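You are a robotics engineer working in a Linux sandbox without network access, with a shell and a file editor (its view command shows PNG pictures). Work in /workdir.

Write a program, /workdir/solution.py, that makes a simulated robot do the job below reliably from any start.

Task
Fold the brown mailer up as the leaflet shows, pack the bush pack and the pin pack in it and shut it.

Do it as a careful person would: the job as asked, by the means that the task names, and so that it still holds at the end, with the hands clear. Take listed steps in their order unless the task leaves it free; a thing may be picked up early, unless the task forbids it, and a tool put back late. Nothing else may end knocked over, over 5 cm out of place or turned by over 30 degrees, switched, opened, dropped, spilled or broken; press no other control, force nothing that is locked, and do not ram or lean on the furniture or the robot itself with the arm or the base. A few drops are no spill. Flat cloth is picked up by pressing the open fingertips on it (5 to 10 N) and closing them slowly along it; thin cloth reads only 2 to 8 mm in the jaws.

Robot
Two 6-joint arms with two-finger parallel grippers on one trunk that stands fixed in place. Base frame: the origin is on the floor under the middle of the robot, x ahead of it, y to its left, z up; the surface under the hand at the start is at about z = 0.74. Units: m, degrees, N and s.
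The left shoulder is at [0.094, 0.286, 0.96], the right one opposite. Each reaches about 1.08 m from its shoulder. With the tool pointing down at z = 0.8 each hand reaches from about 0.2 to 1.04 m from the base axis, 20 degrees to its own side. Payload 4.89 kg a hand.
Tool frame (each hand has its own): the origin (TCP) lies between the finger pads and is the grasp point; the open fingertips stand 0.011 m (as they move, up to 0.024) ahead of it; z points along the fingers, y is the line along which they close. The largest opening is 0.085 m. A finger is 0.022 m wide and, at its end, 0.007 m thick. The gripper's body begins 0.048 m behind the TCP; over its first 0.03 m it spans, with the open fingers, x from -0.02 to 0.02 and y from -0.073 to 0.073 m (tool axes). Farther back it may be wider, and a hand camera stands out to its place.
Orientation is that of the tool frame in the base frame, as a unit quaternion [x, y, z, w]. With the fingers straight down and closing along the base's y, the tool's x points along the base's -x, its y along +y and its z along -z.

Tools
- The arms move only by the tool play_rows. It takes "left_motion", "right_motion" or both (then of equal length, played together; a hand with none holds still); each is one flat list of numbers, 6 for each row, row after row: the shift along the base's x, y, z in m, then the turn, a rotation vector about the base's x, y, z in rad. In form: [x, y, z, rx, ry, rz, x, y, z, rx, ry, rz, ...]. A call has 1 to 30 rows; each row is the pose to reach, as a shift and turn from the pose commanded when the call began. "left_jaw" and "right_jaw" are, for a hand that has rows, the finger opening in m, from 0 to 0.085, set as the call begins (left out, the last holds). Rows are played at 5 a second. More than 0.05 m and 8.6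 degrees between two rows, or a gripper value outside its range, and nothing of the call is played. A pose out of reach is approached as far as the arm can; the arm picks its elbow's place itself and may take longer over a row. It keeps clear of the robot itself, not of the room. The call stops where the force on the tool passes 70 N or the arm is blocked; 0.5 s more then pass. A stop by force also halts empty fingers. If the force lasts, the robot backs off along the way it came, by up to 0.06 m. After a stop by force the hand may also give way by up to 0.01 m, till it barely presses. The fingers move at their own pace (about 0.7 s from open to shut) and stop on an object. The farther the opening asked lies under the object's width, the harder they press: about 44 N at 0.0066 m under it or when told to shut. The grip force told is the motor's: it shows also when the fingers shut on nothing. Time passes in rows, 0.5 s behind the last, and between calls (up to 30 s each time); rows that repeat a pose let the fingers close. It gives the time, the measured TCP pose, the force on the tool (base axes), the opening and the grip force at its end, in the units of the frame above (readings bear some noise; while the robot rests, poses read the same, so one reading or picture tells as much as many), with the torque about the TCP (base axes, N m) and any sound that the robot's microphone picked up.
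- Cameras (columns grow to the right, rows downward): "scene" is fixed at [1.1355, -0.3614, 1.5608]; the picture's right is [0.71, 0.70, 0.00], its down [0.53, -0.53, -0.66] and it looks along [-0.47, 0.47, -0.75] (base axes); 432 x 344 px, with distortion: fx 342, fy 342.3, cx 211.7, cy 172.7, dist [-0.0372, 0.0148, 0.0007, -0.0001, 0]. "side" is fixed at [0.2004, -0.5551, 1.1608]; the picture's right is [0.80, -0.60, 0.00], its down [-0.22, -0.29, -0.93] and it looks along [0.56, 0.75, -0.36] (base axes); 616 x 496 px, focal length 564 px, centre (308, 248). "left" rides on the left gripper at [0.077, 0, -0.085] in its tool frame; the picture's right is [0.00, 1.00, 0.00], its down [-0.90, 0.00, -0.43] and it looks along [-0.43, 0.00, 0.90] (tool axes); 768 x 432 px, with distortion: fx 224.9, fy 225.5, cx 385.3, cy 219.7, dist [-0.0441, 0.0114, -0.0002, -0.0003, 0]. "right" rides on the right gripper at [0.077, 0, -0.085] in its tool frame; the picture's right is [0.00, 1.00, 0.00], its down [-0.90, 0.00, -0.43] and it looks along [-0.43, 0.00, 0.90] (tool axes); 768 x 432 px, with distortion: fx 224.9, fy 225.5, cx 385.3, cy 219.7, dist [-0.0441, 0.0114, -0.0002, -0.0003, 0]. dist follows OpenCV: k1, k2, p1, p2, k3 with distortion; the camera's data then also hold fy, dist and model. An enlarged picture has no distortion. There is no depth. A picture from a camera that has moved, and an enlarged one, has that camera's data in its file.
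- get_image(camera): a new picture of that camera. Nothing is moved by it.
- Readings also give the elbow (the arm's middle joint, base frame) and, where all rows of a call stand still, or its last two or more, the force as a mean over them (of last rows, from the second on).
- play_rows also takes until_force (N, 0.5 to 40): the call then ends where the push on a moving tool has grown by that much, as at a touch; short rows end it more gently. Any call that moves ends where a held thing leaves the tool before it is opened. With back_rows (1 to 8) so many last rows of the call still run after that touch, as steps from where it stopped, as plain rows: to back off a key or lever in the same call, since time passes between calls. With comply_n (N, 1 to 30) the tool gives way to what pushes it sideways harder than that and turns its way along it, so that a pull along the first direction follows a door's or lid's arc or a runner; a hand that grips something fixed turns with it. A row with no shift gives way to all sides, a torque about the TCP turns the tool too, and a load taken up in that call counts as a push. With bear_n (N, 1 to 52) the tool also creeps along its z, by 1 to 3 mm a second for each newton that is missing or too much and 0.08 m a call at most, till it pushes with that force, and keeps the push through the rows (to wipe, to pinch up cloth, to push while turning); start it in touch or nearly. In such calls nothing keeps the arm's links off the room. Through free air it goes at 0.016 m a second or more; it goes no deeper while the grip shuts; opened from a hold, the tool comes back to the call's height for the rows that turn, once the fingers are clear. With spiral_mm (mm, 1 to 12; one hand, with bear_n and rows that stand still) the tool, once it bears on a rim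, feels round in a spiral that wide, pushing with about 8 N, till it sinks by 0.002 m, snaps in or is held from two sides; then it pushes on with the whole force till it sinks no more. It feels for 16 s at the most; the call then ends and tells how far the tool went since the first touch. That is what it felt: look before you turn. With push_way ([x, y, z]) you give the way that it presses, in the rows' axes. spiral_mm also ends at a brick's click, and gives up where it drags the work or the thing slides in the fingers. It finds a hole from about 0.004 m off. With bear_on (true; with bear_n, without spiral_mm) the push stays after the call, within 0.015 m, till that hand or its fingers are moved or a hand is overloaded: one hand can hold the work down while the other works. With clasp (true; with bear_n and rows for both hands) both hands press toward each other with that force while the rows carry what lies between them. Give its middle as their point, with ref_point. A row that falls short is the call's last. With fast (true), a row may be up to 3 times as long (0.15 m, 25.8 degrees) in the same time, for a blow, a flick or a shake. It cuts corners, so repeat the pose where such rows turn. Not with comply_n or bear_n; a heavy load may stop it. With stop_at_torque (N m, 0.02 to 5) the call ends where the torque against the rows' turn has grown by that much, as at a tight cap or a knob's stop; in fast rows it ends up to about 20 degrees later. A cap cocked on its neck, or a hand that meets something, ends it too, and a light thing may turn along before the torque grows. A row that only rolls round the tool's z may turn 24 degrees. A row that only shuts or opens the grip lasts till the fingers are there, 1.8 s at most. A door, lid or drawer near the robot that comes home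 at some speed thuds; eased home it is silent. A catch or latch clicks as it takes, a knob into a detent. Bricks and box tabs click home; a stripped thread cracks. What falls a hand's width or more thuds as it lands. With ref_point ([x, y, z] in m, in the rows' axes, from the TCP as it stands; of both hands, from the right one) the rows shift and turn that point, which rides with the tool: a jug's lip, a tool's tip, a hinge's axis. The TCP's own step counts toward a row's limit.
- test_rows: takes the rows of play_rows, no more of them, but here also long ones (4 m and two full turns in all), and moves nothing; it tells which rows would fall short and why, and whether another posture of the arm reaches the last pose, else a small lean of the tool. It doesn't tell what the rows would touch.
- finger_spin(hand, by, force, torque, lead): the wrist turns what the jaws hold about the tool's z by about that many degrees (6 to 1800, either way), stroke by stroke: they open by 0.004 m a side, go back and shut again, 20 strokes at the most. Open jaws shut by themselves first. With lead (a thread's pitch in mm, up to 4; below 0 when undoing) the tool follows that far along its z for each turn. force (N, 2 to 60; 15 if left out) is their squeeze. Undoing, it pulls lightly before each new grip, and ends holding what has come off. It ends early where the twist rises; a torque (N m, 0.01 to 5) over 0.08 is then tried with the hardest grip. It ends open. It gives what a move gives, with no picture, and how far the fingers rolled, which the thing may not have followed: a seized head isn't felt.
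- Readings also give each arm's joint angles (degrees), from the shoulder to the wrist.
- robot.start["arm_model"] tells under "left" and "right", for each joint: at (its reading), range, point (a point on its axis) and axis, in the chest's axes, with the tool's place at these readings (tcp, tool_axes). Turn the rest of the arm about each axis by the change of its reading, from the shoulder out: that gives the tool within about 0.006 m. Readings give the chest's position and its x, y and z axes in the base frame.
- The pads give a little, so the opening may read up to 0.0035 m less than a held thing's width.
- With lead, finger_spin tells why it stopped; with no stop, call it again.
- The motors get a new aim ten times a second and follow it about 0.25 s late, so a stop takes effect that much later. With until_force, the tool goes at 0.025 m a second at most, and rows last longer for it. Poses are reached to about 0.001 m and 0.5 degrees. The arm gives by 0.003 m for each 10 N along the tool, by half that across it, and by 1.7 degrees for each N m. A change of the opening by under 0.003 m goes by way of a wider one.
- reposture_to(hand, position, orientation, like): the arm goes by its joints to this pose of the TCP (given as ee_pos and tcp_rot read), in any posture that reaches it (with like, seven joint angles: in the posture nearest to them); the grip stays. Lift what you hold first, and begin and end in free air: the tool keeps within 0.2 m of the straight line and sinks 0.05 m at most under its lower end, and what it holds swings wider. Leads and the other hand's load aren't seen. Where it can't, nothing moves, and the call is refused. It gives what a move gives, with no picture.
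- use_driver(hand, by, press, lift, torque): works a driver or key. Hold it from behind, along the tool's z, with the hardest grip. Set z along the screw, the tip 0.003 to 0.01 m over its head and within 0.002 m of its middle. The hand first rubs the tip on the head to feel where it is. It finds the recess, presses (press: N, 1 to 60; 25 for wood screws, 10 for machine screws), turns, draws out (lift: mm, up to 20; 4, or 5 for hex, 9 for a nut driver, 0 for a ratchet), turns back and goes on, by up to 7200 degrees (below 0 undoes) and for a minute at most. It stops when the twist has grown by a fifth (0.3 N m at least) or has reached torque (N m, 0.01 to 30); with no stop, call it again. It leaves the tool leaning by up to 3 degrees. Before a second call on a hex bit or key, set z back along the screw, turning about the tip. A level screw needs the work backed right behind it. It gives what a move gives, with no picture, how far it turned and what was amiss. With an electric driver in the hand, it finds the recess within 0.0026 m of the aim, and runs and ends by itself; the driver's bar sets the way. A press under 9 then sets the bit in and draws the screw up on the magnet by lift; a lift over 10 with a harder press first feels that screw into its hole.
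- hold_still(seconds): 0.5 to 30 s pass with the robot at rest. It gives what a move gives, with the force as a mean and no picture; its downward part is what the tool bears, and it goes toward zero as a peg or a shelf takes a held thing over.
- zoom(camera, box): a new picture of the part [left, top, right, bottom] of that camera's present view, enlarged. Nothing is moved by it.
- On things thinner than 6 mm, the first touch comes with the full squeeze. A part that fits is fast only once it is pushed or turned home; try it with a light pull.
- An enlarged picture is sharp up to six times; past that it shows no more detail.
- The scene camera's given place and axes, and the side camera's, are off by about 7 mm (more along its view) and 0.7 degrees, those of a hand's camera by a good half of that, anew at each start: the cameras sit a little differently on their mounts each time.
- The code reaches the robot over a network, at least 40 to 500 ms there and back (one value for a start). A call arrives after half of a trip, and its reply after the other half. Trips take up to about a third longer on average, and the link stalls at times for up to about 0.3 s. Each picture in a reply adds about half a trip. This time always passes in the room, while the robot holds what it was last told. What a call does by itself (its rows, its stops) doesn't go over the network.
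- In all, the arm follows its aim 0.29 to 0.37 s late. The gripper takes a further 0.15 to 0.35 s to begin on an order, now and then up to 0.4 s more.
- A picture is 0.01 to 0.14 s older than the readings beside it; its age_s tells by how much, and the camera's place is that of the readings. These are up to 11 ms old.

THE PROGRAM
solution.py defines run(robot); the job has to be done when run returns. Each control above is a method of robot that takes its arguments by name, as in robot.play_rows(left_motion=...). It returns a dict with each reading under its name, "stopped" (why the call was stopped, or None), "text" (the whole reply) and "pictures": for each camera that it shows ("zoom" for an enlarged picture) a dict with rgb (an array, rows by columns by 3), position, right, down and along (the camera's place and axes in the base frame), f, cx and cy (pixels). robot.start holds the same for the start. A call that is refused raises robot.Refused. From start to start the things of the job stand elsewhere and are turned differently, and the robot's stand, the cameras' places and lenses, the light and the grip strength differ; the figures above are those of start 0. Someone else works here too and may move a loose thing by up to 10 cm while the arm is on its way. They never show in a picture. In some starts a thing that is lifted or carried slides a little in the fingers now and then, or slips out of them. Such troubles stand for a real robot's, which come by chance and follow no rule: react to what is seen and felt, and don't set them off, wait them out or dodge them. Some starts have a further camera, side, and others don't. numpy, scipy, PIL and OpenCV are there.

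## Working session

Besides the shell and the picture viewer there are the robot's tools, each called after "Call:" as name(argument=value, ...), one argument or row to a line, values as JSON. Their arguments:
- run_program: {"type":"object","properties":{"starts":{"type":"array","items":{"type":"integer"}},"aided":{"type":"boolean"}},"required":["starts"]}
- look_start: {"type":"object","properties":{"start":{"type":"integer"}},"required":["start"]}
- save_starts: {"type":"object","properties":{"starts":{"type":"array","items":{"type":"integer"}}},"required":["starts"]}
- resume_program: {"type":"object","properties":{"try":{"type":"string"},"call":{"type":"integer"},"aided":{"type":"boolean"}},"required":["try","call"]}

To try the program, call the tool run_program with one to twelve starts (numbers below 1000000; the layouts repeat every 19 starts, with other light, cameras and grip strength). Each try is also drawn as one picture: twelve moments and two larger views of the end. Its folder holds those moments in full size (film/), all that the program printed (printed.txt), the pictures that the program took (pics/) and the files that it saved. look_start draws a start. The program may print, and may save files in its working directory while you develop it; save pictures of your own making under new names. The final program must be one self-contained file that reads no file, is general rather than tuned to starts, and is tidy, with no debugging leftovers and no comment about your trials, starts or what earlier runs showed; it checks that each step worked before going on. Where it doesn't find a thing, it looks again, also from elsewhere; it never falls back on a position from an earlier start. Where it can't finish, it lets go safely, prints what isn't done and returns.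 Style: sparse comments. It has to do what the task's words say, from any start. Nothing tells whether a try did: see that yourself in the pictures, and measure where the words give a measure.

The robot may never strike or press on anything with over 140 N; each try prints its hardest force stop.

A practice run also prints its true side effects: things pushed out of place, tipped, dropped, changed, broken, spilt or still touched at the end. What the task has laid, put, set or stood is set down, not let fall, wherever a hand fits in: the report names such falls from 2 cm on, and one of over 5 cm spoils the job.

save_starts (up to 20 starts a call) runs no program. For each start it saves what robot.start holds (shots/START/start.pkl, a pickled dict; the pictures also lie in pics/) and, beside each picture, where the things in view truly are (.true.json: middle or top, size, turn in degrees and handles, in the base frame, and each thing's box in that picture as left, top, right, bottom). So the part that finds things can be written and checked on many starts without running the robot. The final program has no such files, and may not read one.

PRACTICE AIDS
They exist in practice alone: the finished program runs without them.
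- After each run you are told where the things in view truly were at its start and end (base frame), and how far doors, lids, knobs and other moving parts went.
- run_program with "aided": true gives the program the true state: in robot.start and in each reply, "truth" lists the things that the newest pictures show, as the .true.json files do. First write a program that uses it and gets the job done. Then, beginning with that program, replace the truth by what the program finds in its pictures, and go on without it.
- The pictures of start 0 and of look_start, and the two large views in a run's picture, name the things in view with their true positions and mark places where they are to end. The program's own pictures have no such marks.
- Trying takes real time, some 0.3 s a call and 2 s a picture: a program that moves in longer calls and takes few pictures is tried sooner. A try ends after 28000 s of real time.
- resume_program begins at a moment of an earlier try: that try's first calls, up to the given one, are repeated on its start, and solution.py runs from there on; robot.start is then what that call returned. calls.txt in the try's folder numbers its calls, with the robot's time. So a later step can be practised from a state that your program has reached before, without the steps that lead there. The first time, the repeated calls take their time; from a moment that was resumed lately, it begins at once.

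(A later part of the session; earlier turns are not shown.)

```bash
cd /workdir; cat src/c_job.py src/d_job.py src/f_run.py
```

```text
# ---------------------------------------------------------------- hand movements

def along(angle):
    """The direction of the lid, or of its flap, at that angle forward of upright."""
    c, s = cs(angle)
    return np.array([0, -s, c])


def on_lid(angle, r=99.4):
    return np.array([0, 51.5, 59.6]) + r * along(angle)


class Moves(Arms):
    """Single hand movements on the mailer at self.M. The left hand works at its -X side, the right at +X."""

    def press(self, hand, T, gap, sink=7, high=60):
        self.move(hand, [lift(T, high), lift(T, 8)], gap)
        self.move(hand, lift(T, -sink), step=4, hold=1)

    def slide(self, goal, spots):
        M = self.M
        base = blend(M, goal, 0.5)[:3, :3].T
        grips = {h: tool(np.eye(4), [*p, 3], base @ [-0.1, 0.3 * SIDE[h], 1], base @ -X, touch=Z)
                 for h, p in spots.items()}

        def path(*stations):
            return {h: [lift(T @ grip, z) for T, z in stations] for h, grip in grips.items()}
        self.go({**HOME, **path((M, 120), (M, 8))}, dict.fromkeys(grips, 0))
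        self.go(path((M, -4.5)), step=4, hold=1)
        self.go(path(*[(blend(M, goal, t), -4.5) for t in np.linspace(0.1, 1, 10)]), step=12, turn_step=5, hold=1)
        self.go(path((goal, 50)), step=20)
        self.M = goal

    def carry(self, hand, goal):
        """Takes the blank by its upright lid flap and slides it to the goal."""
        grip = tool(np.eye(4), [0, 55, 185], Z, -X, 3)
        M, T = self.M, self.M @ grip
        self.move(hand, lift(T, 55), 85)
        self.move(hand, T, step=20)
        self.jaw(hand, 0, 5)
        self.move(hand, [lift(blend(M, goal, t) @ grip, 1) for t in np.linspace(0.1, 1, 10)],
                  step=20, turn_step=6, hold=1)
        self.jaw(hand, 60, 3)
        self.move(hand, lift(self.aim[hand], 45))
        self.M = goal

    def overbend(self, arc, start, top, away):
        """The left hand folds a wall well past upright, so that it springs back to upright."""
        self.move('left', [arc(a) for a in span(start, 143, 5)], step=10, hold=1)
        self.move('left', [arc((143 + top) / 2), lift(arc(top), -12)], step=3)
        self.wait(8)
        self.move('left', arc(143), step=4)
        self.move('left', [arc(a) for a in np.r_[span(143, 100), span(96, 80, 2), 70, 65]])
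        holder = self.aim['right']
        self.go({'left': [arc(65, 40), lift(arc(65, 70), 60), lift(arc(65, 70), 170)],
                 'right': [lift(holder, 30), shift(self.M, holder, away), lift(shift(self.M, holder, away), 110)]})

    def back_wall(self):
        M = self.M

        def at(a, r, x, tilt, slant, back):
            c, s = cs(a)
            u, out = np.array([0, c, s]), np.array([0, s, -c])
            up = unit(-X * cs(tilt)[0] + out * cs(tilt)[1] + slant * u)
            return tool(M, np.array([x, 51.5, 1.5]) + r * u + 1.5 * out + back * up, up, out, touch=out)

        def wing(a, back=0):
            return at(a, 112, np.interp(a, [0, 50], [-98, -76]), np.interp(a, [0, 90], [-24, 32]), 0.8, back)

        def wall(a, back=0):
            return at(a, 49, np.interp(a, [70, 125], [-60, -22]), np.interp(a, [36, 143], [10, 60]),
                      np.interp(a, [36, 143], [0.9, 0.4]), back)
        holder, under = tool(M, [20, -20, 3], Z, -Y, 75), lift(wing(0), -24)
        outside = shift(M, under, [-40, 35, 0])
        self.move('left', [lift(outside, 90), outside, under], 0)
        self.press('right', holder, 75)
        self.move('left', [wing(a) for a in span(0, 88, 5)], step=15, hold=1)
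        self.move('left', [wing(a) for a in span(88, 30)] + [wing(30, 30), wall(30, 40), wall(30)])
        self.move('right', [lift(holder, 20), lift(holder, 50)], step=20)
        self.press('right', tool(M, [15, -98, 3], [0, -0.8, 1], -Y, 75, touch=Z), 75, high=50)
        self.overbend(wall, 30, 153, [0, -40, 100])

    def front_wall(self):
        M = self.M

        def wall(a, back=0):
            c, s = cs(a)
            u, out = np.array([0, -c, s]), np.array([0, -s, -c])
            c, s = cs(np.interp(a, [0, 70, 146], [40, 42, 75]))
            up = unit([np.interp(a, [0, 90], [0, -0.45]), -c, s])
            tip = np.array([np.interp(a, [70, 130], [62, 45]), -51.5, 1.5]) + 49 * u + 1.5 * out + back * up
            return tool(M, tip, up, [0, -s, -c], touch=out)
        self.press('right', tool(M, [146, 12, 3], [0, -0.27, 1], -Y, 85, touch=Z), 85, sink=10, high=130)
        under = lift(wall(0), -18)
        outside = shift(M, under, [0, -24, 0])
        self.move('left', [lift(outside, 90), outside, under], 0)
        self.overbend(wall, 0, 150, [30, -20, 130])

    def front_grip(self, hand):
        sx = -SIDE[hand]
        return tool(self.M, [sx * 48, -51.5, 36], [sx * 0.35, 0, 1], sx * X, 3)

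    def pinch_front(self, hand):
        T = self.front_grip(hand)
        self.move(hand, [lift(T, 110), lift(T, 45)], 40)
        self.move(hand, T, step=15)
        self.jaw(hand, 0)

    def raise_front(self, hand, mm):
        T = self.aim[hand]
        self.move(hand, lift(T, mm + 1000 * (self.front_grip(hand) - T)[2, 3]))

    def leave_front(self, hand):
        T = self.aim[hand]
        self.jaw(hand, 40, 3)
        self.move(hand, [lift(T, 60), lift(T, 130), HOME[hand]])

    def drag(self, hand, goal):
        self.move(hand, goal @ np.linalg.inv(self.M) @ self.aim[hand], step=15, hold=1)
        self.M = goal

    def ear(self, hand, sy, top=156):
        M, sx = self.M, -SIDE[hand]

        def arc(a):
            c, s = cs(a)
            u, out = np.array([sx * c, -sy * s, 0]), np.array([sx * s, sy * c, 0])
            up = [sx, -0.25 * np.clip((a - 30) / 60, 0, 1) * (sy > 0), 0.75]
            return tool(M, np.array([sx * 85, sy * 51.5, 20]) + 36 * u + 1.5 * out, up, -Y, touch=out)

        def clear(T):
            return shift(M, T, [sx * 50, 0, 20])
        self.move(hand, [lift(clear(arc(-60)), 70), clear(arc(-60)), arc(-60)], 0)
        self.move(hand, [arc(a) for a in span(-60, top)], hold=1)
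        self.wait(5)
        self.move(hand, [arc(a) for a in np.r_[span(top, 100, 10), span(96, 76, 4)]]
                  + [clear(arc(76)), lift(clear(arc(76)), 70)])

    def nudge_back_wall(self, hand):
        sx = -SIDE[hand]

        def at(x, y):
            return tool(self.M, [sx * x, y, 118], [sx, 0, 0.7], -Y, touch=Y)
        self.move(hand, [at(170, 20), at(170, 100), at(110, 100)], 0)
        self.move(hand, at(110, 36), step=8, hold=1)
        self.move(hand, at(110, 62), step=3)
        self.move(hand, [at(110, 75), at(170, 75)])

    def raise_side(self, hand):
        M, sx = self.M, -SIDE[hand]
        ahead = np.interp(M[0, 3], [0.57, 0.67], [38, 55])

        def at(outer, inner):
            k = outer + inner
            u = [np.array([sx * cs(a)[0], 0, cs(a)[1]]) for a in (outer, outer + inner / 2, k)]
            out = np.array([sx * cs(k)[1], 0, -cs(k)[0]])
            tip = np.array([sx * 88, np.interp(k, [40, 120], [-36, -10]), 1.5])
            tip += 58 * u[0] + 7 * u[1] + 40 * u[2] + 1.5 * out
            az, el = cs(np.interp(k, [0, 90, 180], [ahead, 35, 15])), cs(np.interp(k, [0, 90, 180], [22, 30, 55]))
            up = [sx * az[0] * el[0], -az[1] * el[0], el[1]]
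            return tool(M, tip, up, -Y - Z * np.interp(k, [0, 90], [1, 0]), touch=out)
        under = lift(at(0, 0), -22)
        outside = shift(M, under, [0, -35, 0])
        self.move(hand, [lift(outside, 70), outside, under], 0)
        self.move(hand, [at(a, 0) for a in span(0, 88, 4)], hold=1)
        self.move(hand, [at(90, a) for a in span(0, 100, 6)], hold=1)
        self.move(hand, [at(90, 60), at(90, 20), at(70, 20), at(50, 20), at(35, 20)])

    def over_side(self, hand, x, z, gap):
        return tool(self.M, [-SIDE[hand] * x, -8, z], [0, -0.12, 1], -Y, gap)

    def roll_side(self, hand):
        """Forks the creased side and rolls its inner wall down into the box."""
        M, sx = self.M, -SIDE[hand]

        def fork(a, elevation):
            c, s = cs(a)
            up = np.array([sx * cs(elevation)[0], -0.12, cs(elevation)[1]])
            outer_finger = np.sign(frame(-up, -Y)[:, 1] @ (sx * X - Z))
            tip = [sx * (88 + 48 * c + 1.5 * s), -8, 1.5 + 48 * s - 1.5 * c]
            return tool(M, tip, up, -Y, 38, y=19 * outer_finger)
        self.move(hand, [shift(M, fork(35, 28), [sx * 40, 0, 15]), fork(35, 28)], 38)
        self.move(hand, [fork(a, 28 + (a - 35) * 0.3) for a in span(35, 90, 5)], hold=1)
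        self.move(hand, [fork(90, e) for e in span(45, 88, 5)], hold=1)

    def latch_side(self, hand):
        """Squeezes the double wall together and presses its tab down into the slot."""
        def at(x, z, gap):
            return self.over_side(hand, x, z, gap)
        self.move(hand, at(71, 15, 38), step=5, hold=1)
        self.move(hand, [at(79, 15, 24)] * 3, 24)
        self.move(hand, [at(85, z, 10) for z in (15, 16, 17, 18, 19, 19)], 7)
        self.move(hand, at(85, 5, 10), step=2, hold=2)
        self.move(hand, [at(85, 5, 10)] * 3 + [at(85, 12, 56)], 56)
        self.move(hand, [at(85, 80, 56), at(85, 130, 56)], step=20)

    def press_ridge(self, hand):
        self.move(hand, [self.over_side(hand, 84, z, 0) for z in (130, 66)], 0)
        self.move(hand, self.over_side(hand, 84, 53.5, 0), step=3, hold=2)
        self.move(hand, self.over_side(hand, 84, 130, 0))

    def wing(self, hand):
        M, sx = self.M, -SIDE[hand]
        up = np.array([sx, 0, 0.75])
        front_finger = np.sign(frame(-up, Z)[:, 1] @ -Y)

        def arc(a):
            c, s = cs(a)
            out, r = np.array([sx * s, c, 0]), np.interp(a, [50, 90], [40, 33])
            tip = np.array([sx * (77 + r * c), 52.5 - r * s, 112]) + 1.5 * out
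            return tool(M, tip, up, Z, 40, touch=out, y=20 * front_finger)

        def jaws(x, y, gap):
            return tool(M, [sx * x, y, 106], up, Z, gap)
        start = shift(M, arc(-20), [sx * 50, 0, 20])
        self.move(hand, [lift(start, 90), start, arc(-20)], 40)
        self.move(hand, [arc(a) for a in span(-20, 90)] + [jaws(55, 42, 40)], step=12, hold=1)
        self.move(hand, [jaws(55, 48, 12)] * 4, 12)
        self.wait(3)
        self.move(hand, [jaws(55, 42, 40)] * 4, 40)
        self.move(hand, jaws(95, 42, 40), step=8)
        self.move(hand, [jaws(150, 42, 40), lift(jaws(170, 42, 40), 100)])

    def pinch_side(self, hand):
        def at(out, gap):
            return tool(self.M, np.array([-SIDE[hand] * 85, -22, 38]) + out * along(24), along(24), -Y, gap)
        self.move(hand, [at(110, 32), at(40, 32)], 32)
        self.move(hand, at(0, 32), step=15)
        self.move(hand, [at(0, 10)] * 4, 0)

    def leave_side(self, hand):
        T = self.aim[hand]
        self.jaw(hand, 32, 3)
        self.move(hand, [T @ pose([0, 0, -0.05]), T @ pose([0, 0, -0.1])])

    def tuck_flap(self, hand):
        sx = -SIDE[hand]

        def fork(lid, flap, gap=3, out=0):
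            u = along(lid + flap)
            return tool(self.M, on_lid(lid) + sx * 15 * X + (18 + out) * u, u, sx * X, gap)
        self.move(hand, [lift(fork(-8, 24, 50), 70), fork(-8, 24, 50)], 50)
        self.move(hand, [fork(-8, 24)] * 4, 0)
        self.move(hand, [fork(-8 - 44 * t, 24 + 76 * t) for t in np.linspace(0, 1, 20)], hold=10)
        self.move(hand, [fork(-52 + 24 * t, 100 - 48 * t) for t in np.linspace(0, 1, 12)], hold=1)
        self.move(hand, [fork(-28, 53, 30)] * 3, 30)
        self.move(hand, fork(-28, 53, 30, 60))

    def lid_forward(self, hand):
        sx = -SIDE[hand]

        def at(a, x=55):
            out = along(a - 90)
            return tool(self.M, on_lid(a, 85) + sx * x * X + 1.5 * out, [sx, 0, 0.7], -Y, touch=out)
        self.move(hand, [lift(at(-50, 130), 100), at(-50, 130), at(-50)], 0)
        self.move(hand, [at(a) for a in span(-50, 25, 6)], hold=1)
        self.move(hand, [at(a) for a in span(25, -15, 4)] + [at(-15, 130), lift(at(-15, 130), 120)])

    def backstop(self, hand):
        sx, lean = -SIDE[hand], np.interp(self.M[0, 3], [0.71, 0.76], [0.4, 0.22])

        def at(x, y, z):
            return tool(self.M, [sx * x, y, z], [sx, lean, 0.8], -Y, touch=Y)
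        self.move(hand, [shift(self.M, self.aim[hand], [sx * 90, 0, 0]), at(150, 72, 70), at(25, 72, 28)], 0)
        self.move(hand, at(25, 53, 28), step=6)

    def over_lid(self, hand, y, z, gap):
        return tool(self.M, [SIDE[hand] * 10, y, z], Z, -SIDE[hand] * X, gap)

    def tuck_in(self, hand, rest, pinched):
        """Keeps the flap bent between the open jaws while they bring the lid down from its angle of rest."""
        M, sx, other = self.M, -SIDE[hand], OTHER[hand]
        lean = max(rest, 0)

        def push(flap):
            tip = on_lid(rest) + 38 * along(rest + flap) + 1.5 * along(rest + flap - 90) - 25 * along(lean + 90)
            return tool(M, tip - sx * 10 * X, along(lean), sx * X, 50)

        def straddle(lid, flap, tilt):
            corner = on_lid(lid) + 1.5 * (along(lid - 90) + along(lid + flap - 90)) / (1 + cs(flap)[0])
            legs = np.column_stack([along(lid), along(lid + flap)])[1:]
            r = np.linalg.solve(legs, 34 * along(tilt + 90)[1:])[0]
            return tool(M, corner - r * along(lid) + 17 * along(tilt + 90) - sx * 10 * X, along(tilt), sx * X, 34)
        self.move(hand, [lift(push(25), 60), push(25)], 50)
        self.move(hand, [push(a) for a in span(25, 110, 6)], hold=1)
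        self.move(hand, [straddle(rest, 120, lean)] * 4, 34)
        if pinched:
            self.leave_side(other)
            self.backstop(other)
        self.move(hand, [straddle(a, 120, np.interp(a, [rest, 65], [lean, 35])) for a in span(rest, 65, 3)], hold=1)
        self.move(hand, [straddle(65 + 7 * t, 120 - 20 * t, 35 - 35 * t) for t in np.linspace(0, 1, 11)], hold=1)
        self.move(hand, [self.over_lid(hand, -45, 82, 60)] * 3, 60)
        self.move(hand, self.over_lid(hand, -45, 60, 60), step=4, hold=1)
        self.move(hand, self.over_lid(hand, -45, 85, 60), step=10)
        self.move(hand, [self.over_lid(hand, -35, 85, 0)] * 4, 0)

    def press_home(self, hand):
        """Presses the lid down; if it goes in, pushes the front wall against the backstop and presses again."""
        M, sx, other = self.M, -SIDE[hand], OTHER[hand]

        def above(z):
            return self.over_lid(hand, -35, z, 0)

        def front(y, z):
            return tool(M, [-sx * 25, y, z], [0, -0.35, 1], sx * X, touch=-Y)

        def press_lid():
            self.move(hand, above(56), step=4, hold=8)
            short = self.at(hand)[2, 3] - above(56)[2, 3]
            self.move(hand, above(70), step=3)
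            return short < 0.0045
        if press_lid():
            self.move(hand, [front(-78, 80), front(-78, 48)], step=15)
            self.move(hand, front(-51, 48), step=4, hold=3)
            self.move(hand, front(-66, 48), step=4)
            self.move(hand, [front(-70, 100), above(100), above(75)], step=20)
            press_lid()
        T = self.aim[other]
< truncated lines 321-428 >
...for y in (-0.45, -0.2, 0.2, 0.45)]
        stands = [(p, offset) for offset in (high, aslant) for p in sweep]
        if name in self.packs:
            stands = [(self.packs[name][:3, 3], offset) for offset in (close, high, aslant)] + stands
        for p, (x, y, z) in stands:
            hand = self.nearer_hand(p)
            self.move(OTHER[hand], HOME[OTHER[hand]])
            view, = self.photograph({hand: viewpoint(p, [x, y * SIDE[hand], z])})
            score, P = find_pack(view, name, p, 0.3)
            if score > 0.4:
                self.packs[name] = P
                return P
        raise Trouble('the %s was not found' % name)

    def in_box(self, name, floor):
        """The pack's place along the box if the last pictures show it inside, else None."""
        score, P = max((find_pack(v, name, self.M[:3, 3], 0.07, floor) for v in self.views), key=lambda found: found[0])
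        x, y = 1000 * (np.linalg.inv(self.M) @ P)[:2, 3]
        return x if score > 0.3 and abs(x) < 55 and abs(y) < 35 else None

    # trying

    def back_off(self, hand):
        """Sets down what the hand carries, lets go and draws back."""
        self.aim[hand] = self.at(hand)
        if self.gap(hand) > 35 and self.last[hand + '_gripper_force'] > 15:
            self.move(hand, lift(self.aim[hand], 1000 * (TABLE + 0.028 - self.aim[hand][2, 3])), step=5, until_force=5)
        if self.gap(hand) > 1.5:
            self.jaw(hand, min(self.gap(hand) + 12, 85), 3)
        if self.aim[hand][2, 3] < TABLE + 0.23:
            with suppress(Stopped):
                self.move(hand, self.aim[hand] @ pose([0, 0, -0.07]), step=25)
            T = self.aim[hand]
            with suppress(Stopped):
                self.move(hand, pose([max(T[0, 3], 0.5), T[1, 3], TABLE + 0.3], T[:3, :3]), step=25)
        self.move(hand, HOME[hand])

    def attempt(self, what, action, check, tries=3):
        for _ in range(tries):
            try:
                action()
            except Stopped:
                for hand in HANDS:
                    if hand != self.holder:
                        self.back_off(hand)
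            if check():
                return
        raise Trouble('could not ' + what)

    def fold(self, action, expected, least, most=125):
        """Repeats the action till the first of the expected creases is seen between least and most."""
        crease = next(iter(expected))

        def stands():
            self.look(expected)
            return least < self.seen[crease] < most
        self.attempt('fold the ' + crease, action, stands)

    def lies_at(self, goal, distance, angle):
        off = apart(self.M, goal)
        return off[0] < distance and off[1] < angle

    # the packs

    def take(self, name):
        """Picks a pack up from the table; returns the hand that holds it."""
        width = PACKS[name][1]
        for again in range(5):
            before, P = self.packs[name], self.find(name)
            hand = self.nearer_hand(P[:3, 3])

            def grip():
                camera = X * np.sign(P[:3, 0] @ self.aim[hand][:3, 0] or 1)
                return tool(P, [0, 0, 7], Z, camera, width)
            view, = self.photograph({hand: lift(grip(), 45)})
            score, close_up = find_pack(view, name, P[:3, 3], 0.14)
            if score > 0.35:
                before, P = P, close_up
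                self.packs[name] = P
            if (score > 0.35 or again) and apart(before, P)[0] < 0.015:
                self.move(hand, lift(grip(), 25), width + 26)
                self.move(hand, grip(), step=10, until_force=12)
                if apart(self.at(hand), grip())[0] < 0.006:
                    self.jaw(hand, 0)
                    if abs(self.gap(hand) - width) < 5:
                        self.move(hand, lift(self.aim[hand], 12), step=10, hold=1)
                        if self.gap(hand) > width - 8:
                            return hand
                self.jaw(hand, 85)
            self.move(hand, lift(self.aim[hand], 60))
        raise Trouble('could not pick up the ' + name)

    def set_aside(self, name, zones, views):
        """Moves a pack that lies in the zones (middle, radius) to bare table outside them."""
        here = self.packs[name][:3, 3]
        hand = self.nearer_hand(here)

        def room(p):
            return min(np.hypot(*(p - middle)[:2]) - radius for middle, radius in zones)

        def bare(p):
            ring = p + [[0.06 * cs(a)[0], 0.06 * cs(a)[1], 0] for a in range(0, 360, 30)]
            seen = sum(sample(v.table, v.pixels(ring)) for v in views) > 0.5
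            return np.all(seen | (np.linalg.norm(ring - here, axis=1) < 0.08))
        spots = [np.array([self.edge + x, SIDE[hand] * y, TABLE])
                 for x in span(0.1, 0.3, 0.02) for y in span(0.3, 0.56, 0.02)]
        spots = [p for p in spots if reach(hand, p) < 0.86 and bare(p)] or [here]
        enough = min(0, max(map(room, spots)))
        spot = min((p for p in spots if room(p) >= enough), key=lambda p: np.linalg.norm(p - here))

        def shift_pack():
            h = self.take(name)
            T = lift(self.aim[h], -12)
            goal = pose([*spot[:2], T[2, 3]], T[:3, :3])
            self.move(h, [lift(goal, 12), lift(goal, 0.5)], step=25, hold=1)
            self.packs[name] = on_table(*spot[:2], 0)
            self.jaw(h, PACKS[name][1] + 26, 3)
            self.move(h, lift(goal, 60))
        if room(here) < enough - 0.005:
            self.attempt('set the %s aside' % name, shift_pack, lambda: room(self.find(name)[:3, 3]) > enough - 0.015)

    def pack(self, name, floor, middle):
        def put():
            hand = self.take(name)
            self.put_in(hand, PACKS[name][1], floor, middle)

        def inside():
            for first in FROM_ABOVE[0], (-0.06, 0.13, 0.34), FROM_ABOVE[2]:
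                self.look(offsets=[first] + FROM_ABOVE[1:])
                if self.in_box(name, floor) is not None:
                    return True
                self.spot(name)
        self.attempt('pack the ' + name, put, inside, 4)
        return np.clip(self.in_box(name, floor), -25, 25)

    # placing and holding the mailer

    def can_slide(self, goal, spots):
        for t in np.linspace(0, 1, 5):
            at = {h: point(blend(self.M, goal, t), p) for h, p in spots.items()}
            if any(p[0] < self.edge + 0.025 or reach(h, p) > 0.9 for h, p in at.items()):
                return False
            if len(at) == 2 and at['left'][1] - at['right'][1] < 0.18:
                return False
        return point(goal, MIDDLE)[0] > self.edge + 0.03

    def steer(self, goal, hub):
        """Slides the flat blank under the fingertips to the goal, turning it about the hub on the way."""
        def about_hub(R):
            return pose(hub - point(pose([0, 0, 0], R), MIDDLE), R)
        pairs = [{'left': p, 'right': q} for p in PRESS_SPOTS for q in PRESS_SPOTS
                 if np.hypot(*np.subtract(p, q)) > 230]
        pairs.sort(key=lambda spots: -np.hypot(*np.subtract(*spots.values())))
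        singles = [{h: p} for p in [(0, 0), (0, 80), (0, -80), (117, 0), (-117, 0), (0, 160)] for h in HANDS]

        def one_slide():
            R, angle = self.M[:3, :3], apart(self.M, goal)[1]
            way = np.sign(turn(self.M, goal)[2])
            moves = [(goal, pairs)]
            moves += [(about_hub(rot(Z, way * a) @ R), pairs) for a in np.arange(min(angle, 70), 10, -5)]
            if np.linalg.norm(point(self.M, MIDDLE) - hub) > 0.06 and angle > 15:
                moves = []
            moves.append((about_hub(R), singles))
            move = next(((T, spots) for T, choices in moves for spots in choices if self.can_slide(T, spots)), None)
            if move is None:
                raise Trouble('the flat mailer is out of reach')
            self.slide(*move)

        def there():
            self.look()
            return self.lies_at(goal, 0.006, 3)
        if not there():
            self.attempt('slide the flat mailer into place', one_slide, there, 14)

    def hold(self, hand, pinch, leave, thickness):
        """Pinches a wall with the hand; then the other hand, if it held the box, lets go."""
        def holds():
            if abs(self.gap(hand) - thickness) < 0.6 * thickness:
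                return True
            leave(hand)
            self.look()
        self.move(OTHER[hand], self.aim[OTHER[hand]] if self.holder else HOME[OTHER[hand]])
        self.attempt('take hold of the mailer', lambda: pinch(hand), holds)
        if self.holder:
            self.leave_front(self.holder)
        self.holder = hand

    def hold_at(self, hand, goal):
        """Holds the box by its front wall and drags it to the goal."""
        def bring():
            if self.holder == hand and self.gap(hand) < 1.2:
                self.holder = None
                self.leave_front(hand)
                self.look()
            if self.holder != hand:
                self.hold(hand, self.pinch_front, self.leave_front, 3)
            self.drag(hand, goal)

        def there():
            self.look()
            return self.lies_at(goal, 0.005, 3) and self.gap(hand) > 1.2
        self.attempt('drag the mailer into place', bring, there, 4)

    # folding

    def fold_ears(self, hand):
        ears = {hand + ' back ear': 1, hand + ' front ear': -1}

        def fold_them():
            for name, sy in ears.items():
                if self.seen[name] < 45:
                    self.ear(hand, sy)

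        def folded():
            self.look(dict.fromkeys(ears, 90))
            return min(self.seen[name] for name in ears) > 45
        self.attempt('fold the %s ears' % hand, fold_them, folded)

    def fold_side(self, hand, goal):
        wall, other = hand + ' outer wall', OTHER[hand]
        folded = dict.fromkeys((wall, hand + ' ridge', hand + ' inner wall'), 90)

        def fold_it():
            if self.holder != other:
                self.hold_at(other, goal)
            # A front wall that sags over the table's edge leans in and catches the ridge.
            self.raise_front(other, 2.5)
            if self.seen[wall] < 25:
                self.raise_side(hand)
            if self.seen[wall] < 80:
                self.heard = ''
                self.roll_side(hand)
            else:
                self.move(hand, [self.over_side(hand, 71, z, 38) for z in (150, 70)], 38)
            self.latch_side(hand)

        def stands():
            try:
                self.look(folded)
            except Trouble:
                self.holder = None
                self.leave_front(other)
                self.look(folded)
            return self.seen[wall] > 80

        def latched():
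            if stands():
                self.press_ridge(hand)
                return stands() and 'click' in self.heard
        self.attempt('latch the %s side wall' % hand, fold_it, latched, 4)
        if self.holder:
            self.raise_front(other, 0)

    def fold_up(self):
        edge = self.edge
        flat = on_table(edge + 0.048, np.interp(edge, [0.55, 0.6, 0.65, 0.7], [-0.24, -0.18, -0.1, -0.06]), 0)
        hub, aside = np.array([edge + 0.105, -0.03, TABLE]), np.interp(edge, [0.55, 0.6], [0.08, 0])
        facing = on_table(min(edge + 0.075, 0.745), 0, -90)
        overhung = {h: on_table(edge + 0.019, -SIDE[h] * aside, -90) for h in HANDS}
        packing = on_table(min(edge + 0.11, 0.768), 0.08, -90)
        start, views = point(self.M, MIDDLE), self.views
        zones = [(hub + t * (start - hub), 0.29) for t in span(0, 1, 0.25)]
        zones += [(T[:3, 3], 0.33) for T in overhung.values()]
        zones += [(flat[:3, 3], 0.24), (point(flat, (190, 0)), 0.14), (packing[:3, 3], 0.25)]
        for name in PACKS:
            self.set_aside(name, zones, views)
        self.steer(flat, hub)
        self.fold(self.back_wall, {'back wall': 91, 'left back ear': -25, 'right back ear': -25}, 79)

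        def turn_round():
            if self.lies_at(facing, 0.04, 12):
                self.slide(facing, {'left': (-181, 0), 'right': (181, 0)})
            else:
                self.move('left', HOME['left'])
                self.carry('right', facing)

        def turned():
            self.look()
            return self.lies_at(facing, 0.006, 3)
        self.attempt('turn the mailer round', turn_round, turned, 6)
        self.fold(self.front_wall, {'front wall': 91, 'left front ear': -25, 'right front ear': -25}, 79)
        self.hold_at('left', on_table(edge + 0.019, 0, -90))
        self.fold_ears('right')
        self.hold_at('right', overhung['left'])
        self.fold_ears('left')
        self.fold(lambda: self.nudge_back_wall('left'), {'back wall': 91}, 84)
        self.fold_side('left', overhung['left'])
        self.fold_side('right', overhung['right'])
        self.hold_at('left', packing)
        self.fold(lambda: self.wing('right'), {'right wing': 93}, 75)
        self.hold('right', self.pinch_side, self.leave_side, 9)
        self.look()
        self.fold(lambda: self.wing('left'), {'left wing': 93}, 75)
        self.fold(lambda: self.tuck_flap('left'), {'flap': 48, 'lid': -18}, 30)
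        self.move('left', HOME['left'])
        self.leave_side('right')
        self.holder = None
        self.look()

    def fill(self):
        middle = self.pack('bush pack', 3, 0)
        self.pack('pin pack', 19, middle)

    def close(self):
        def shut_it():
            wide_open = self.seen['lid'] < 12
            if wide_open:
                if not self.holder:
                    self.hold('right', self.pinch_side, self.leave_side, 9)
                self.fold(lambda: self.lid_forward('left'), {'lid': 3, 'flap': 42}, -7, 15)
            else:
                self.move('left', HOME['left'])
                self.backstop('right')
            self.holder = None
            rest = self.seen['lid'] + self.seen['back wall'] - 90
            if rest < 58:
                self.tuck_in('left', rest, wide_open)
            else:
                self.move('left', self.over_lid('left', -35, 130, 0), 0)
            self.press_home('left')

        def is_shut():
            angles = self.look({'lid': 90, 'flap': 89}, FROM_THE_SIDE)
            return angles['lid'] > 85 and self.seen['lid'] > 80 and angles['flap'] > 75
        self.attempt('shut the lid', shut_it, is_shut, 4)


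def run(robot):
    job = Job(robot)
    steps = [('finding the things', job.survey), ('folding the mailer', job.fold_up),
             ('packing it', job.fill), ('shutting it', job.close)]
    try:
        while steps:
            steps[0][1]()
            steps.pop(0)
    except (Trouble, robot.Refused) as trouble:
        print('Not done: %s (%s).' % (', '.join(name for name, _ in steps), trouble))
    for hand in sorted(HANDS, key=lambda h: h == job.holder):
        try:
            job.back_off(hand)
        except (Trouble, robot.Refused) as trouble:
            print('The %s hand could not draw back (%s).' % (hand, trouble))
```

Call:
resume_program(
  try="039_start284",
  call=264,
  aided=true,
)

```text
start 284: the program ran to its end; ended at 702 s after 9 calls; force stops 0; side effects: none; picture: runs/045_start284/film.png
truly, at the start (base frame, m): brown mailer middle [0.848, 0.08, 0.741], turned 39.0 degrees; bush pack middle [0.8, 0.383, 0.748], turned 51.0 degrees; brown mailer inside top [0.845, 0.083, 0.743], turned 39.0 degrees; pin pack middle [0.785, -0.271, 0.748], turned -13.0 degrees; brown mailer tuck flap middle [0.701, 0.263, 0.741], turned to -0.0 degrees (shut 90.0, open 0.0); brown mailer lid middle [0.748, 0.204, 0.741], turned to -0.0 degrees (shut 90.0, open 0.0); brown mailer left lid wing middle [0.671, 0.143, 0.741], turned to 0.0 degrees (shut 90.0, open 0.0); brown mailer right lid wing middle [0.825, 0.266, 0.741], turned to 0.0 degrees (shut 90.0, open 0.0); brown mailer left inner wall middle [0.706, -0.033, 0.741], turned to -0.0 degrees (shut 90.0, open 0.0); brown mailer back wall middle [0.797, 0.143, 0.741], turned to -0.0 degrees (shut 90.0, open 0.0); brown mailer left wall top middle [0.731, -0.014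, 0.741], turned to -0.0 degrees (shut 90.0, open 0.0); brown mailer left back ear middle [0.714, 0.075, 0.741], turned to 0.0 degrees (shut 90.0, open 0.0); brown mailer right back ear middle [0.882, 0.209, 0.741], turned to 0.0 degrees (shut 90.0, open 0.0); brown mailer left outer wall middle [0.756, 0.007, 0.741], turned to -0.0 degrees (shut 90.0, open 0.0); brown mailer left front ear middle [0.813, -0.049, 0.741], turned to -0.0 degrees (shut 90.0, open 0.0); brown mailer right outer wall middle [0.94, 0.153, 0.741], turned to -0.0 degrees (shut 90.0, open 0.0)
truly, at the end (base frame, m): brown mailer middle [0.751, -0.07, 0.741], turned -3.0 degrees; bush pack middle [0.798, 0.413, 0.748], turned 51.0 degrees; brown mailer inside top [0.751, -0.066, 0.743], turned -3.0 degrees; pin pack middle [0.797, -0.338, 0.748], turned -13.0 degrees; brown mailer tuck flap middle [0.754, -0.011, 0.924], turned to -1.4 degrees (shut 90.0, open 0.0); brown mailer right lid wing middle [0.852, -0.019, 0.85], turned to 0.2 degrees (shut 90.0, open 0.0); brown mailer lid middle [0.754, -0.014, 0.849], turned to -0.4 degrees (shut 90.0, open 0.0); brown mailer left lid wing middle [0.656, -0.01, 0.85], turned to 1.4 degrees (shut 90.0, open 0.0); brown mailer right back ear middle [0.861, -0.017, 0.769], turned to -14.7 degrees (shut 90.0, open 0.0); brown mailer back wall middle [0.754, -0.017, 0.771], turned to 88.1 degrees (shut 90.0, open 0.0); brown mailer right outer wall middle [0.869, -0.075, 0.742], turned to 0.0 degrees (shut 90.0, open 0.0); brown mailer right front ear middle [0.855, -0.154, 0.742], turned to 0.0 degrees (shut 90.0, open 0.0); brown mailer front wall middle [0.747, -0.15, 0.741], turned to 0.0 degrees (shut 90.0, open 0.0); brown mailer right wall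 top middle [0.901, -0.077, 0.742], turned to 0.0 degrees (shut 90.0, open 0.0); brown mailer right inner wall middle [0.932, -0.079, 0.742], turned to -0.0 degrees (shut 90.0, open 0.0); brown mailer left back ear middle [0.648, -0.006, 0.769], turned to -14.7 degrees (shut 90.0, open 0.0)
truly, parts that move: brown mailer tuck flap turns from 90 (shut) to 0 (open) degrees: -0 at the start, -3 to 0.1 on the way, -1.4 at the end; brown mailer lid turns from 90 (shut) to 0 (open) degrees: -0 at the start, -10.6 to 7.5 on the way, -0.4 at the end; brown mailer left lid wing turns from 90 (shut) to 0 (open) degrees: 0 at the start, 0 to 2.1 on the way, 1.4 at the end; brown mailer right lid wing turns from 90 (shut) to 0 (open) degrees: 0 at the start, 0 to 0.2 on the way, 0.2 at the end; brown mailer left inner wall turns from 90 (shut) to 0 (open) degrees: -0 at the start, -0 to -0 on the way, -0 at the end; brown mailer back wall turns from 90 (shut) to 0 (open) degrees: -0 at the start, -0 to 149.2 on the way, 88.1 at the end; brown mailer left wall top turns from 90 (shut) to 0 (open) degrees: -0 at the start, -0 to -0 on the way, -0 at the end; brown mailer left back ear turns from 90 (shut) to 0 (open) degrees: 0 at the start, -31.5 to 0.2 on the way, -14.7 at the end
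TROUBLE the mailer could not be made out
```

```bash
cd /workdir; ls runs/045_start284 runs/039_start284; cat runs/045_start284/printed.txt; tail -5 runs/045_start284/calls.txt | cut -c1-200; sed -n 255,270p runs/039_start284/calls.txt | cut -c1-200; tail -60 solution.py
```

```text
runs/039_start284:
calls.txt
film
film.png
log.txt
looks.jsonl
pics
printed.txt
solution.py

runs/045_start284:
calls.txt
film
film.png
log.txt
looks.jsonl
pics
printed.txt
solution.py
TROUBLE the mailer could not be made out
269 695.1 s get_image
270 695.8 s get_image
271 700.2 s play_rows
272 700.7 s get_image
273 701.4 s get_image
255 678.9 s play_rows
256 682.5 s play_rows
257 684.2 s play_rows
258 685.6 s play_rows
259 689.7 s play_rows
260 690.3 s get_image
261 693.6 s play_rows
262 695.8 s play_rows
263 697.7 s play_rows
264 700.6 s play_rows
265 701.0 s get_image
266 701.8 s get_image
267 705.9 s play_rows
268 708.8 s play_rows
269 709.2 s get_image
270 712.6 s play_rows
    def survey(s):
        super().survey(); s.say('survey edge %.3f q %s %s' % (s.edge, SHARES, [np.round(1000 * m, 1).tolist() for m in s.mounts.values()]))
SHARES = []; _fit, _find_pack = fit, find_pack
def fit(*a, **k):
    r = _fit(*a, **k); SHARES.append(round(float(r[2]), 2)); return r
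def find_pack(view, name, around, radius, floor=0):
    score, P = _find_pack(view, name, around, radius, floor); t = TAP.known.get(name)
    TAP.job.say('%s %.2f %.3f,%.3f,%.0f%s' % (name, score, *P[:2, 3], yaw_of(P), ' err %.0f' % (1000 * np.hypot(*(P[:2, 3] - t['centre'][:2]))) if t else '')); return score, P
def run(robot):
    global TAP
    TAP = Tap(robot); _run(TAP)


def run(robot):
    global TAP
    TAP = Tap(robot); j = Job(TAP); self = j
    j.M = np.array([[0.006646615500436381, 0.9999779110072328, 0.0, 0.7677673809025789], [-0.9999779110072328, 0.006646615500436381, 0.0, 0.08064213115863757], [0.0, 0.0, 1.0, 0.74], [0.0, 0.0, 0.0, 1.0]]); j.angles = j.seen = {'front wall': 85.1322106883654, 'back wall': 89.76228295533389, 'lid': -18.178666248244397, 'flap': 49.70365225320722, 'left front ear': 90.0, 'left back ear': 90.37118640177617, 'left wing': 93.83382745448354, 'left outer wall': 89.87394724450637, 'left ridge': 90.0, 'left inner wall': 90.0, 'right front ear': 90.0, 'right back ear': 90.4781150369464, 'right wing': 94.46698697685751, 'right outer wall': 90.35373067641483, 'right ridge': 90.0, 'right inner wall': 90.0}; j.edge = 0.698; j.holder = None
    j.mounts = dict(zip(HANDS, np.array([[5.1, 0.9, 4.3, -0.7, -4.1, 1.0], [-6.0, 0.9, -4.5, -5.2, -1.4, 0.0]]) / 1000)); j.packs = {k: on_table(*v) for k, v in {'pin pack': (0.797, -0.338, -13.0), 'bush pack': (0.799, 0.413, 50.0)}.items()}
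    try:
        global find_pack
        self.look(); real = find_pack
        find_pack = lambda *a: (0, real(*a)[1])
        try: self.find("bush pack")
        except Trouble as e: print("blind search:", e)
        find_pack = lambda *a: (0, real(*a)[1]) if a[3] == 0.14 else real(*a)
        self.fill(); self.close()
    except Trouble as e: print('TROUBLE', e)

class Job(Job):
    spoil = 1
    def bad(self, hand, rest, pinched):
        """Keeps the flap bent between the open jaws while they bring the lid down from its angle of rest."""
        M, sx, other = self.M, -SIDE[hand], OTHER[hand]
        lean = max(rest, 0)

        def push(flap):
            tip = on_lid(rest) + 38 * along(rest + flap) + 1.5 * along(rest + flap - 90) - 25 * along(lean + 90)
            return tool(M, tip - sx * 10 * X, along(lean), sx * X, 50)

        def straddle(lid, flap, tilt):
            corner = on_lid(lid) + 1.5 * (along(lid - 90) + along(lid + flap - 90)) / (1 + cs(flap)[0])
            legs = np.column_stack([along(lid), along(lid + flap)])[1:]
            r = np.linalg.solve(legs, 34 * along(tilt + 90)[1:])[0]
            return tool(M, corner - r * along(lid) + 17 * along(tilt + 90) - sx * 10 * X, along(tilt), sx * X, 34)
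        self.move(hand, [lift(push(25), 60), push(25)], 50)
        self.move(hand, [push(a) for a in span(25, 110, 6)], hold=1)
        self.move(hand, [straddle(rest, 120, lean)] * 4, 34)
        if pinched:
            self.leave_side(other)
            self.backstop(other)
        self.move(hand, [straddle(a, 120, np.interp(a, [rest, 50], [lean, 35])) for a in span(rest, 50, 3)], hold=1)
        self.move(hand, [straddle(50 + 22 * t * t, 120 - 60 * t, 35 - 35 * t) for t in np.linspace(0, 1, 11)], hold=1)
        self.move(hand, [self.over_lid(hand, -45, 82, 60)] * 3, 60)
        self.move(hand, self.over_lid(hand, -45, 60, 60), step=4, hold=1)
        self.move(hand, self.over_lid(hand, -45, 85, 60), step=10)
        self.move(hand, [self.over_lid(hand, -35, 85, 0)] * 4, 0)

    def tuck_in(s, *a):
        s.spoil -= 1
        return s.bad(*a) if s.spoil >= 0 else super().tuck_in(*a)
```

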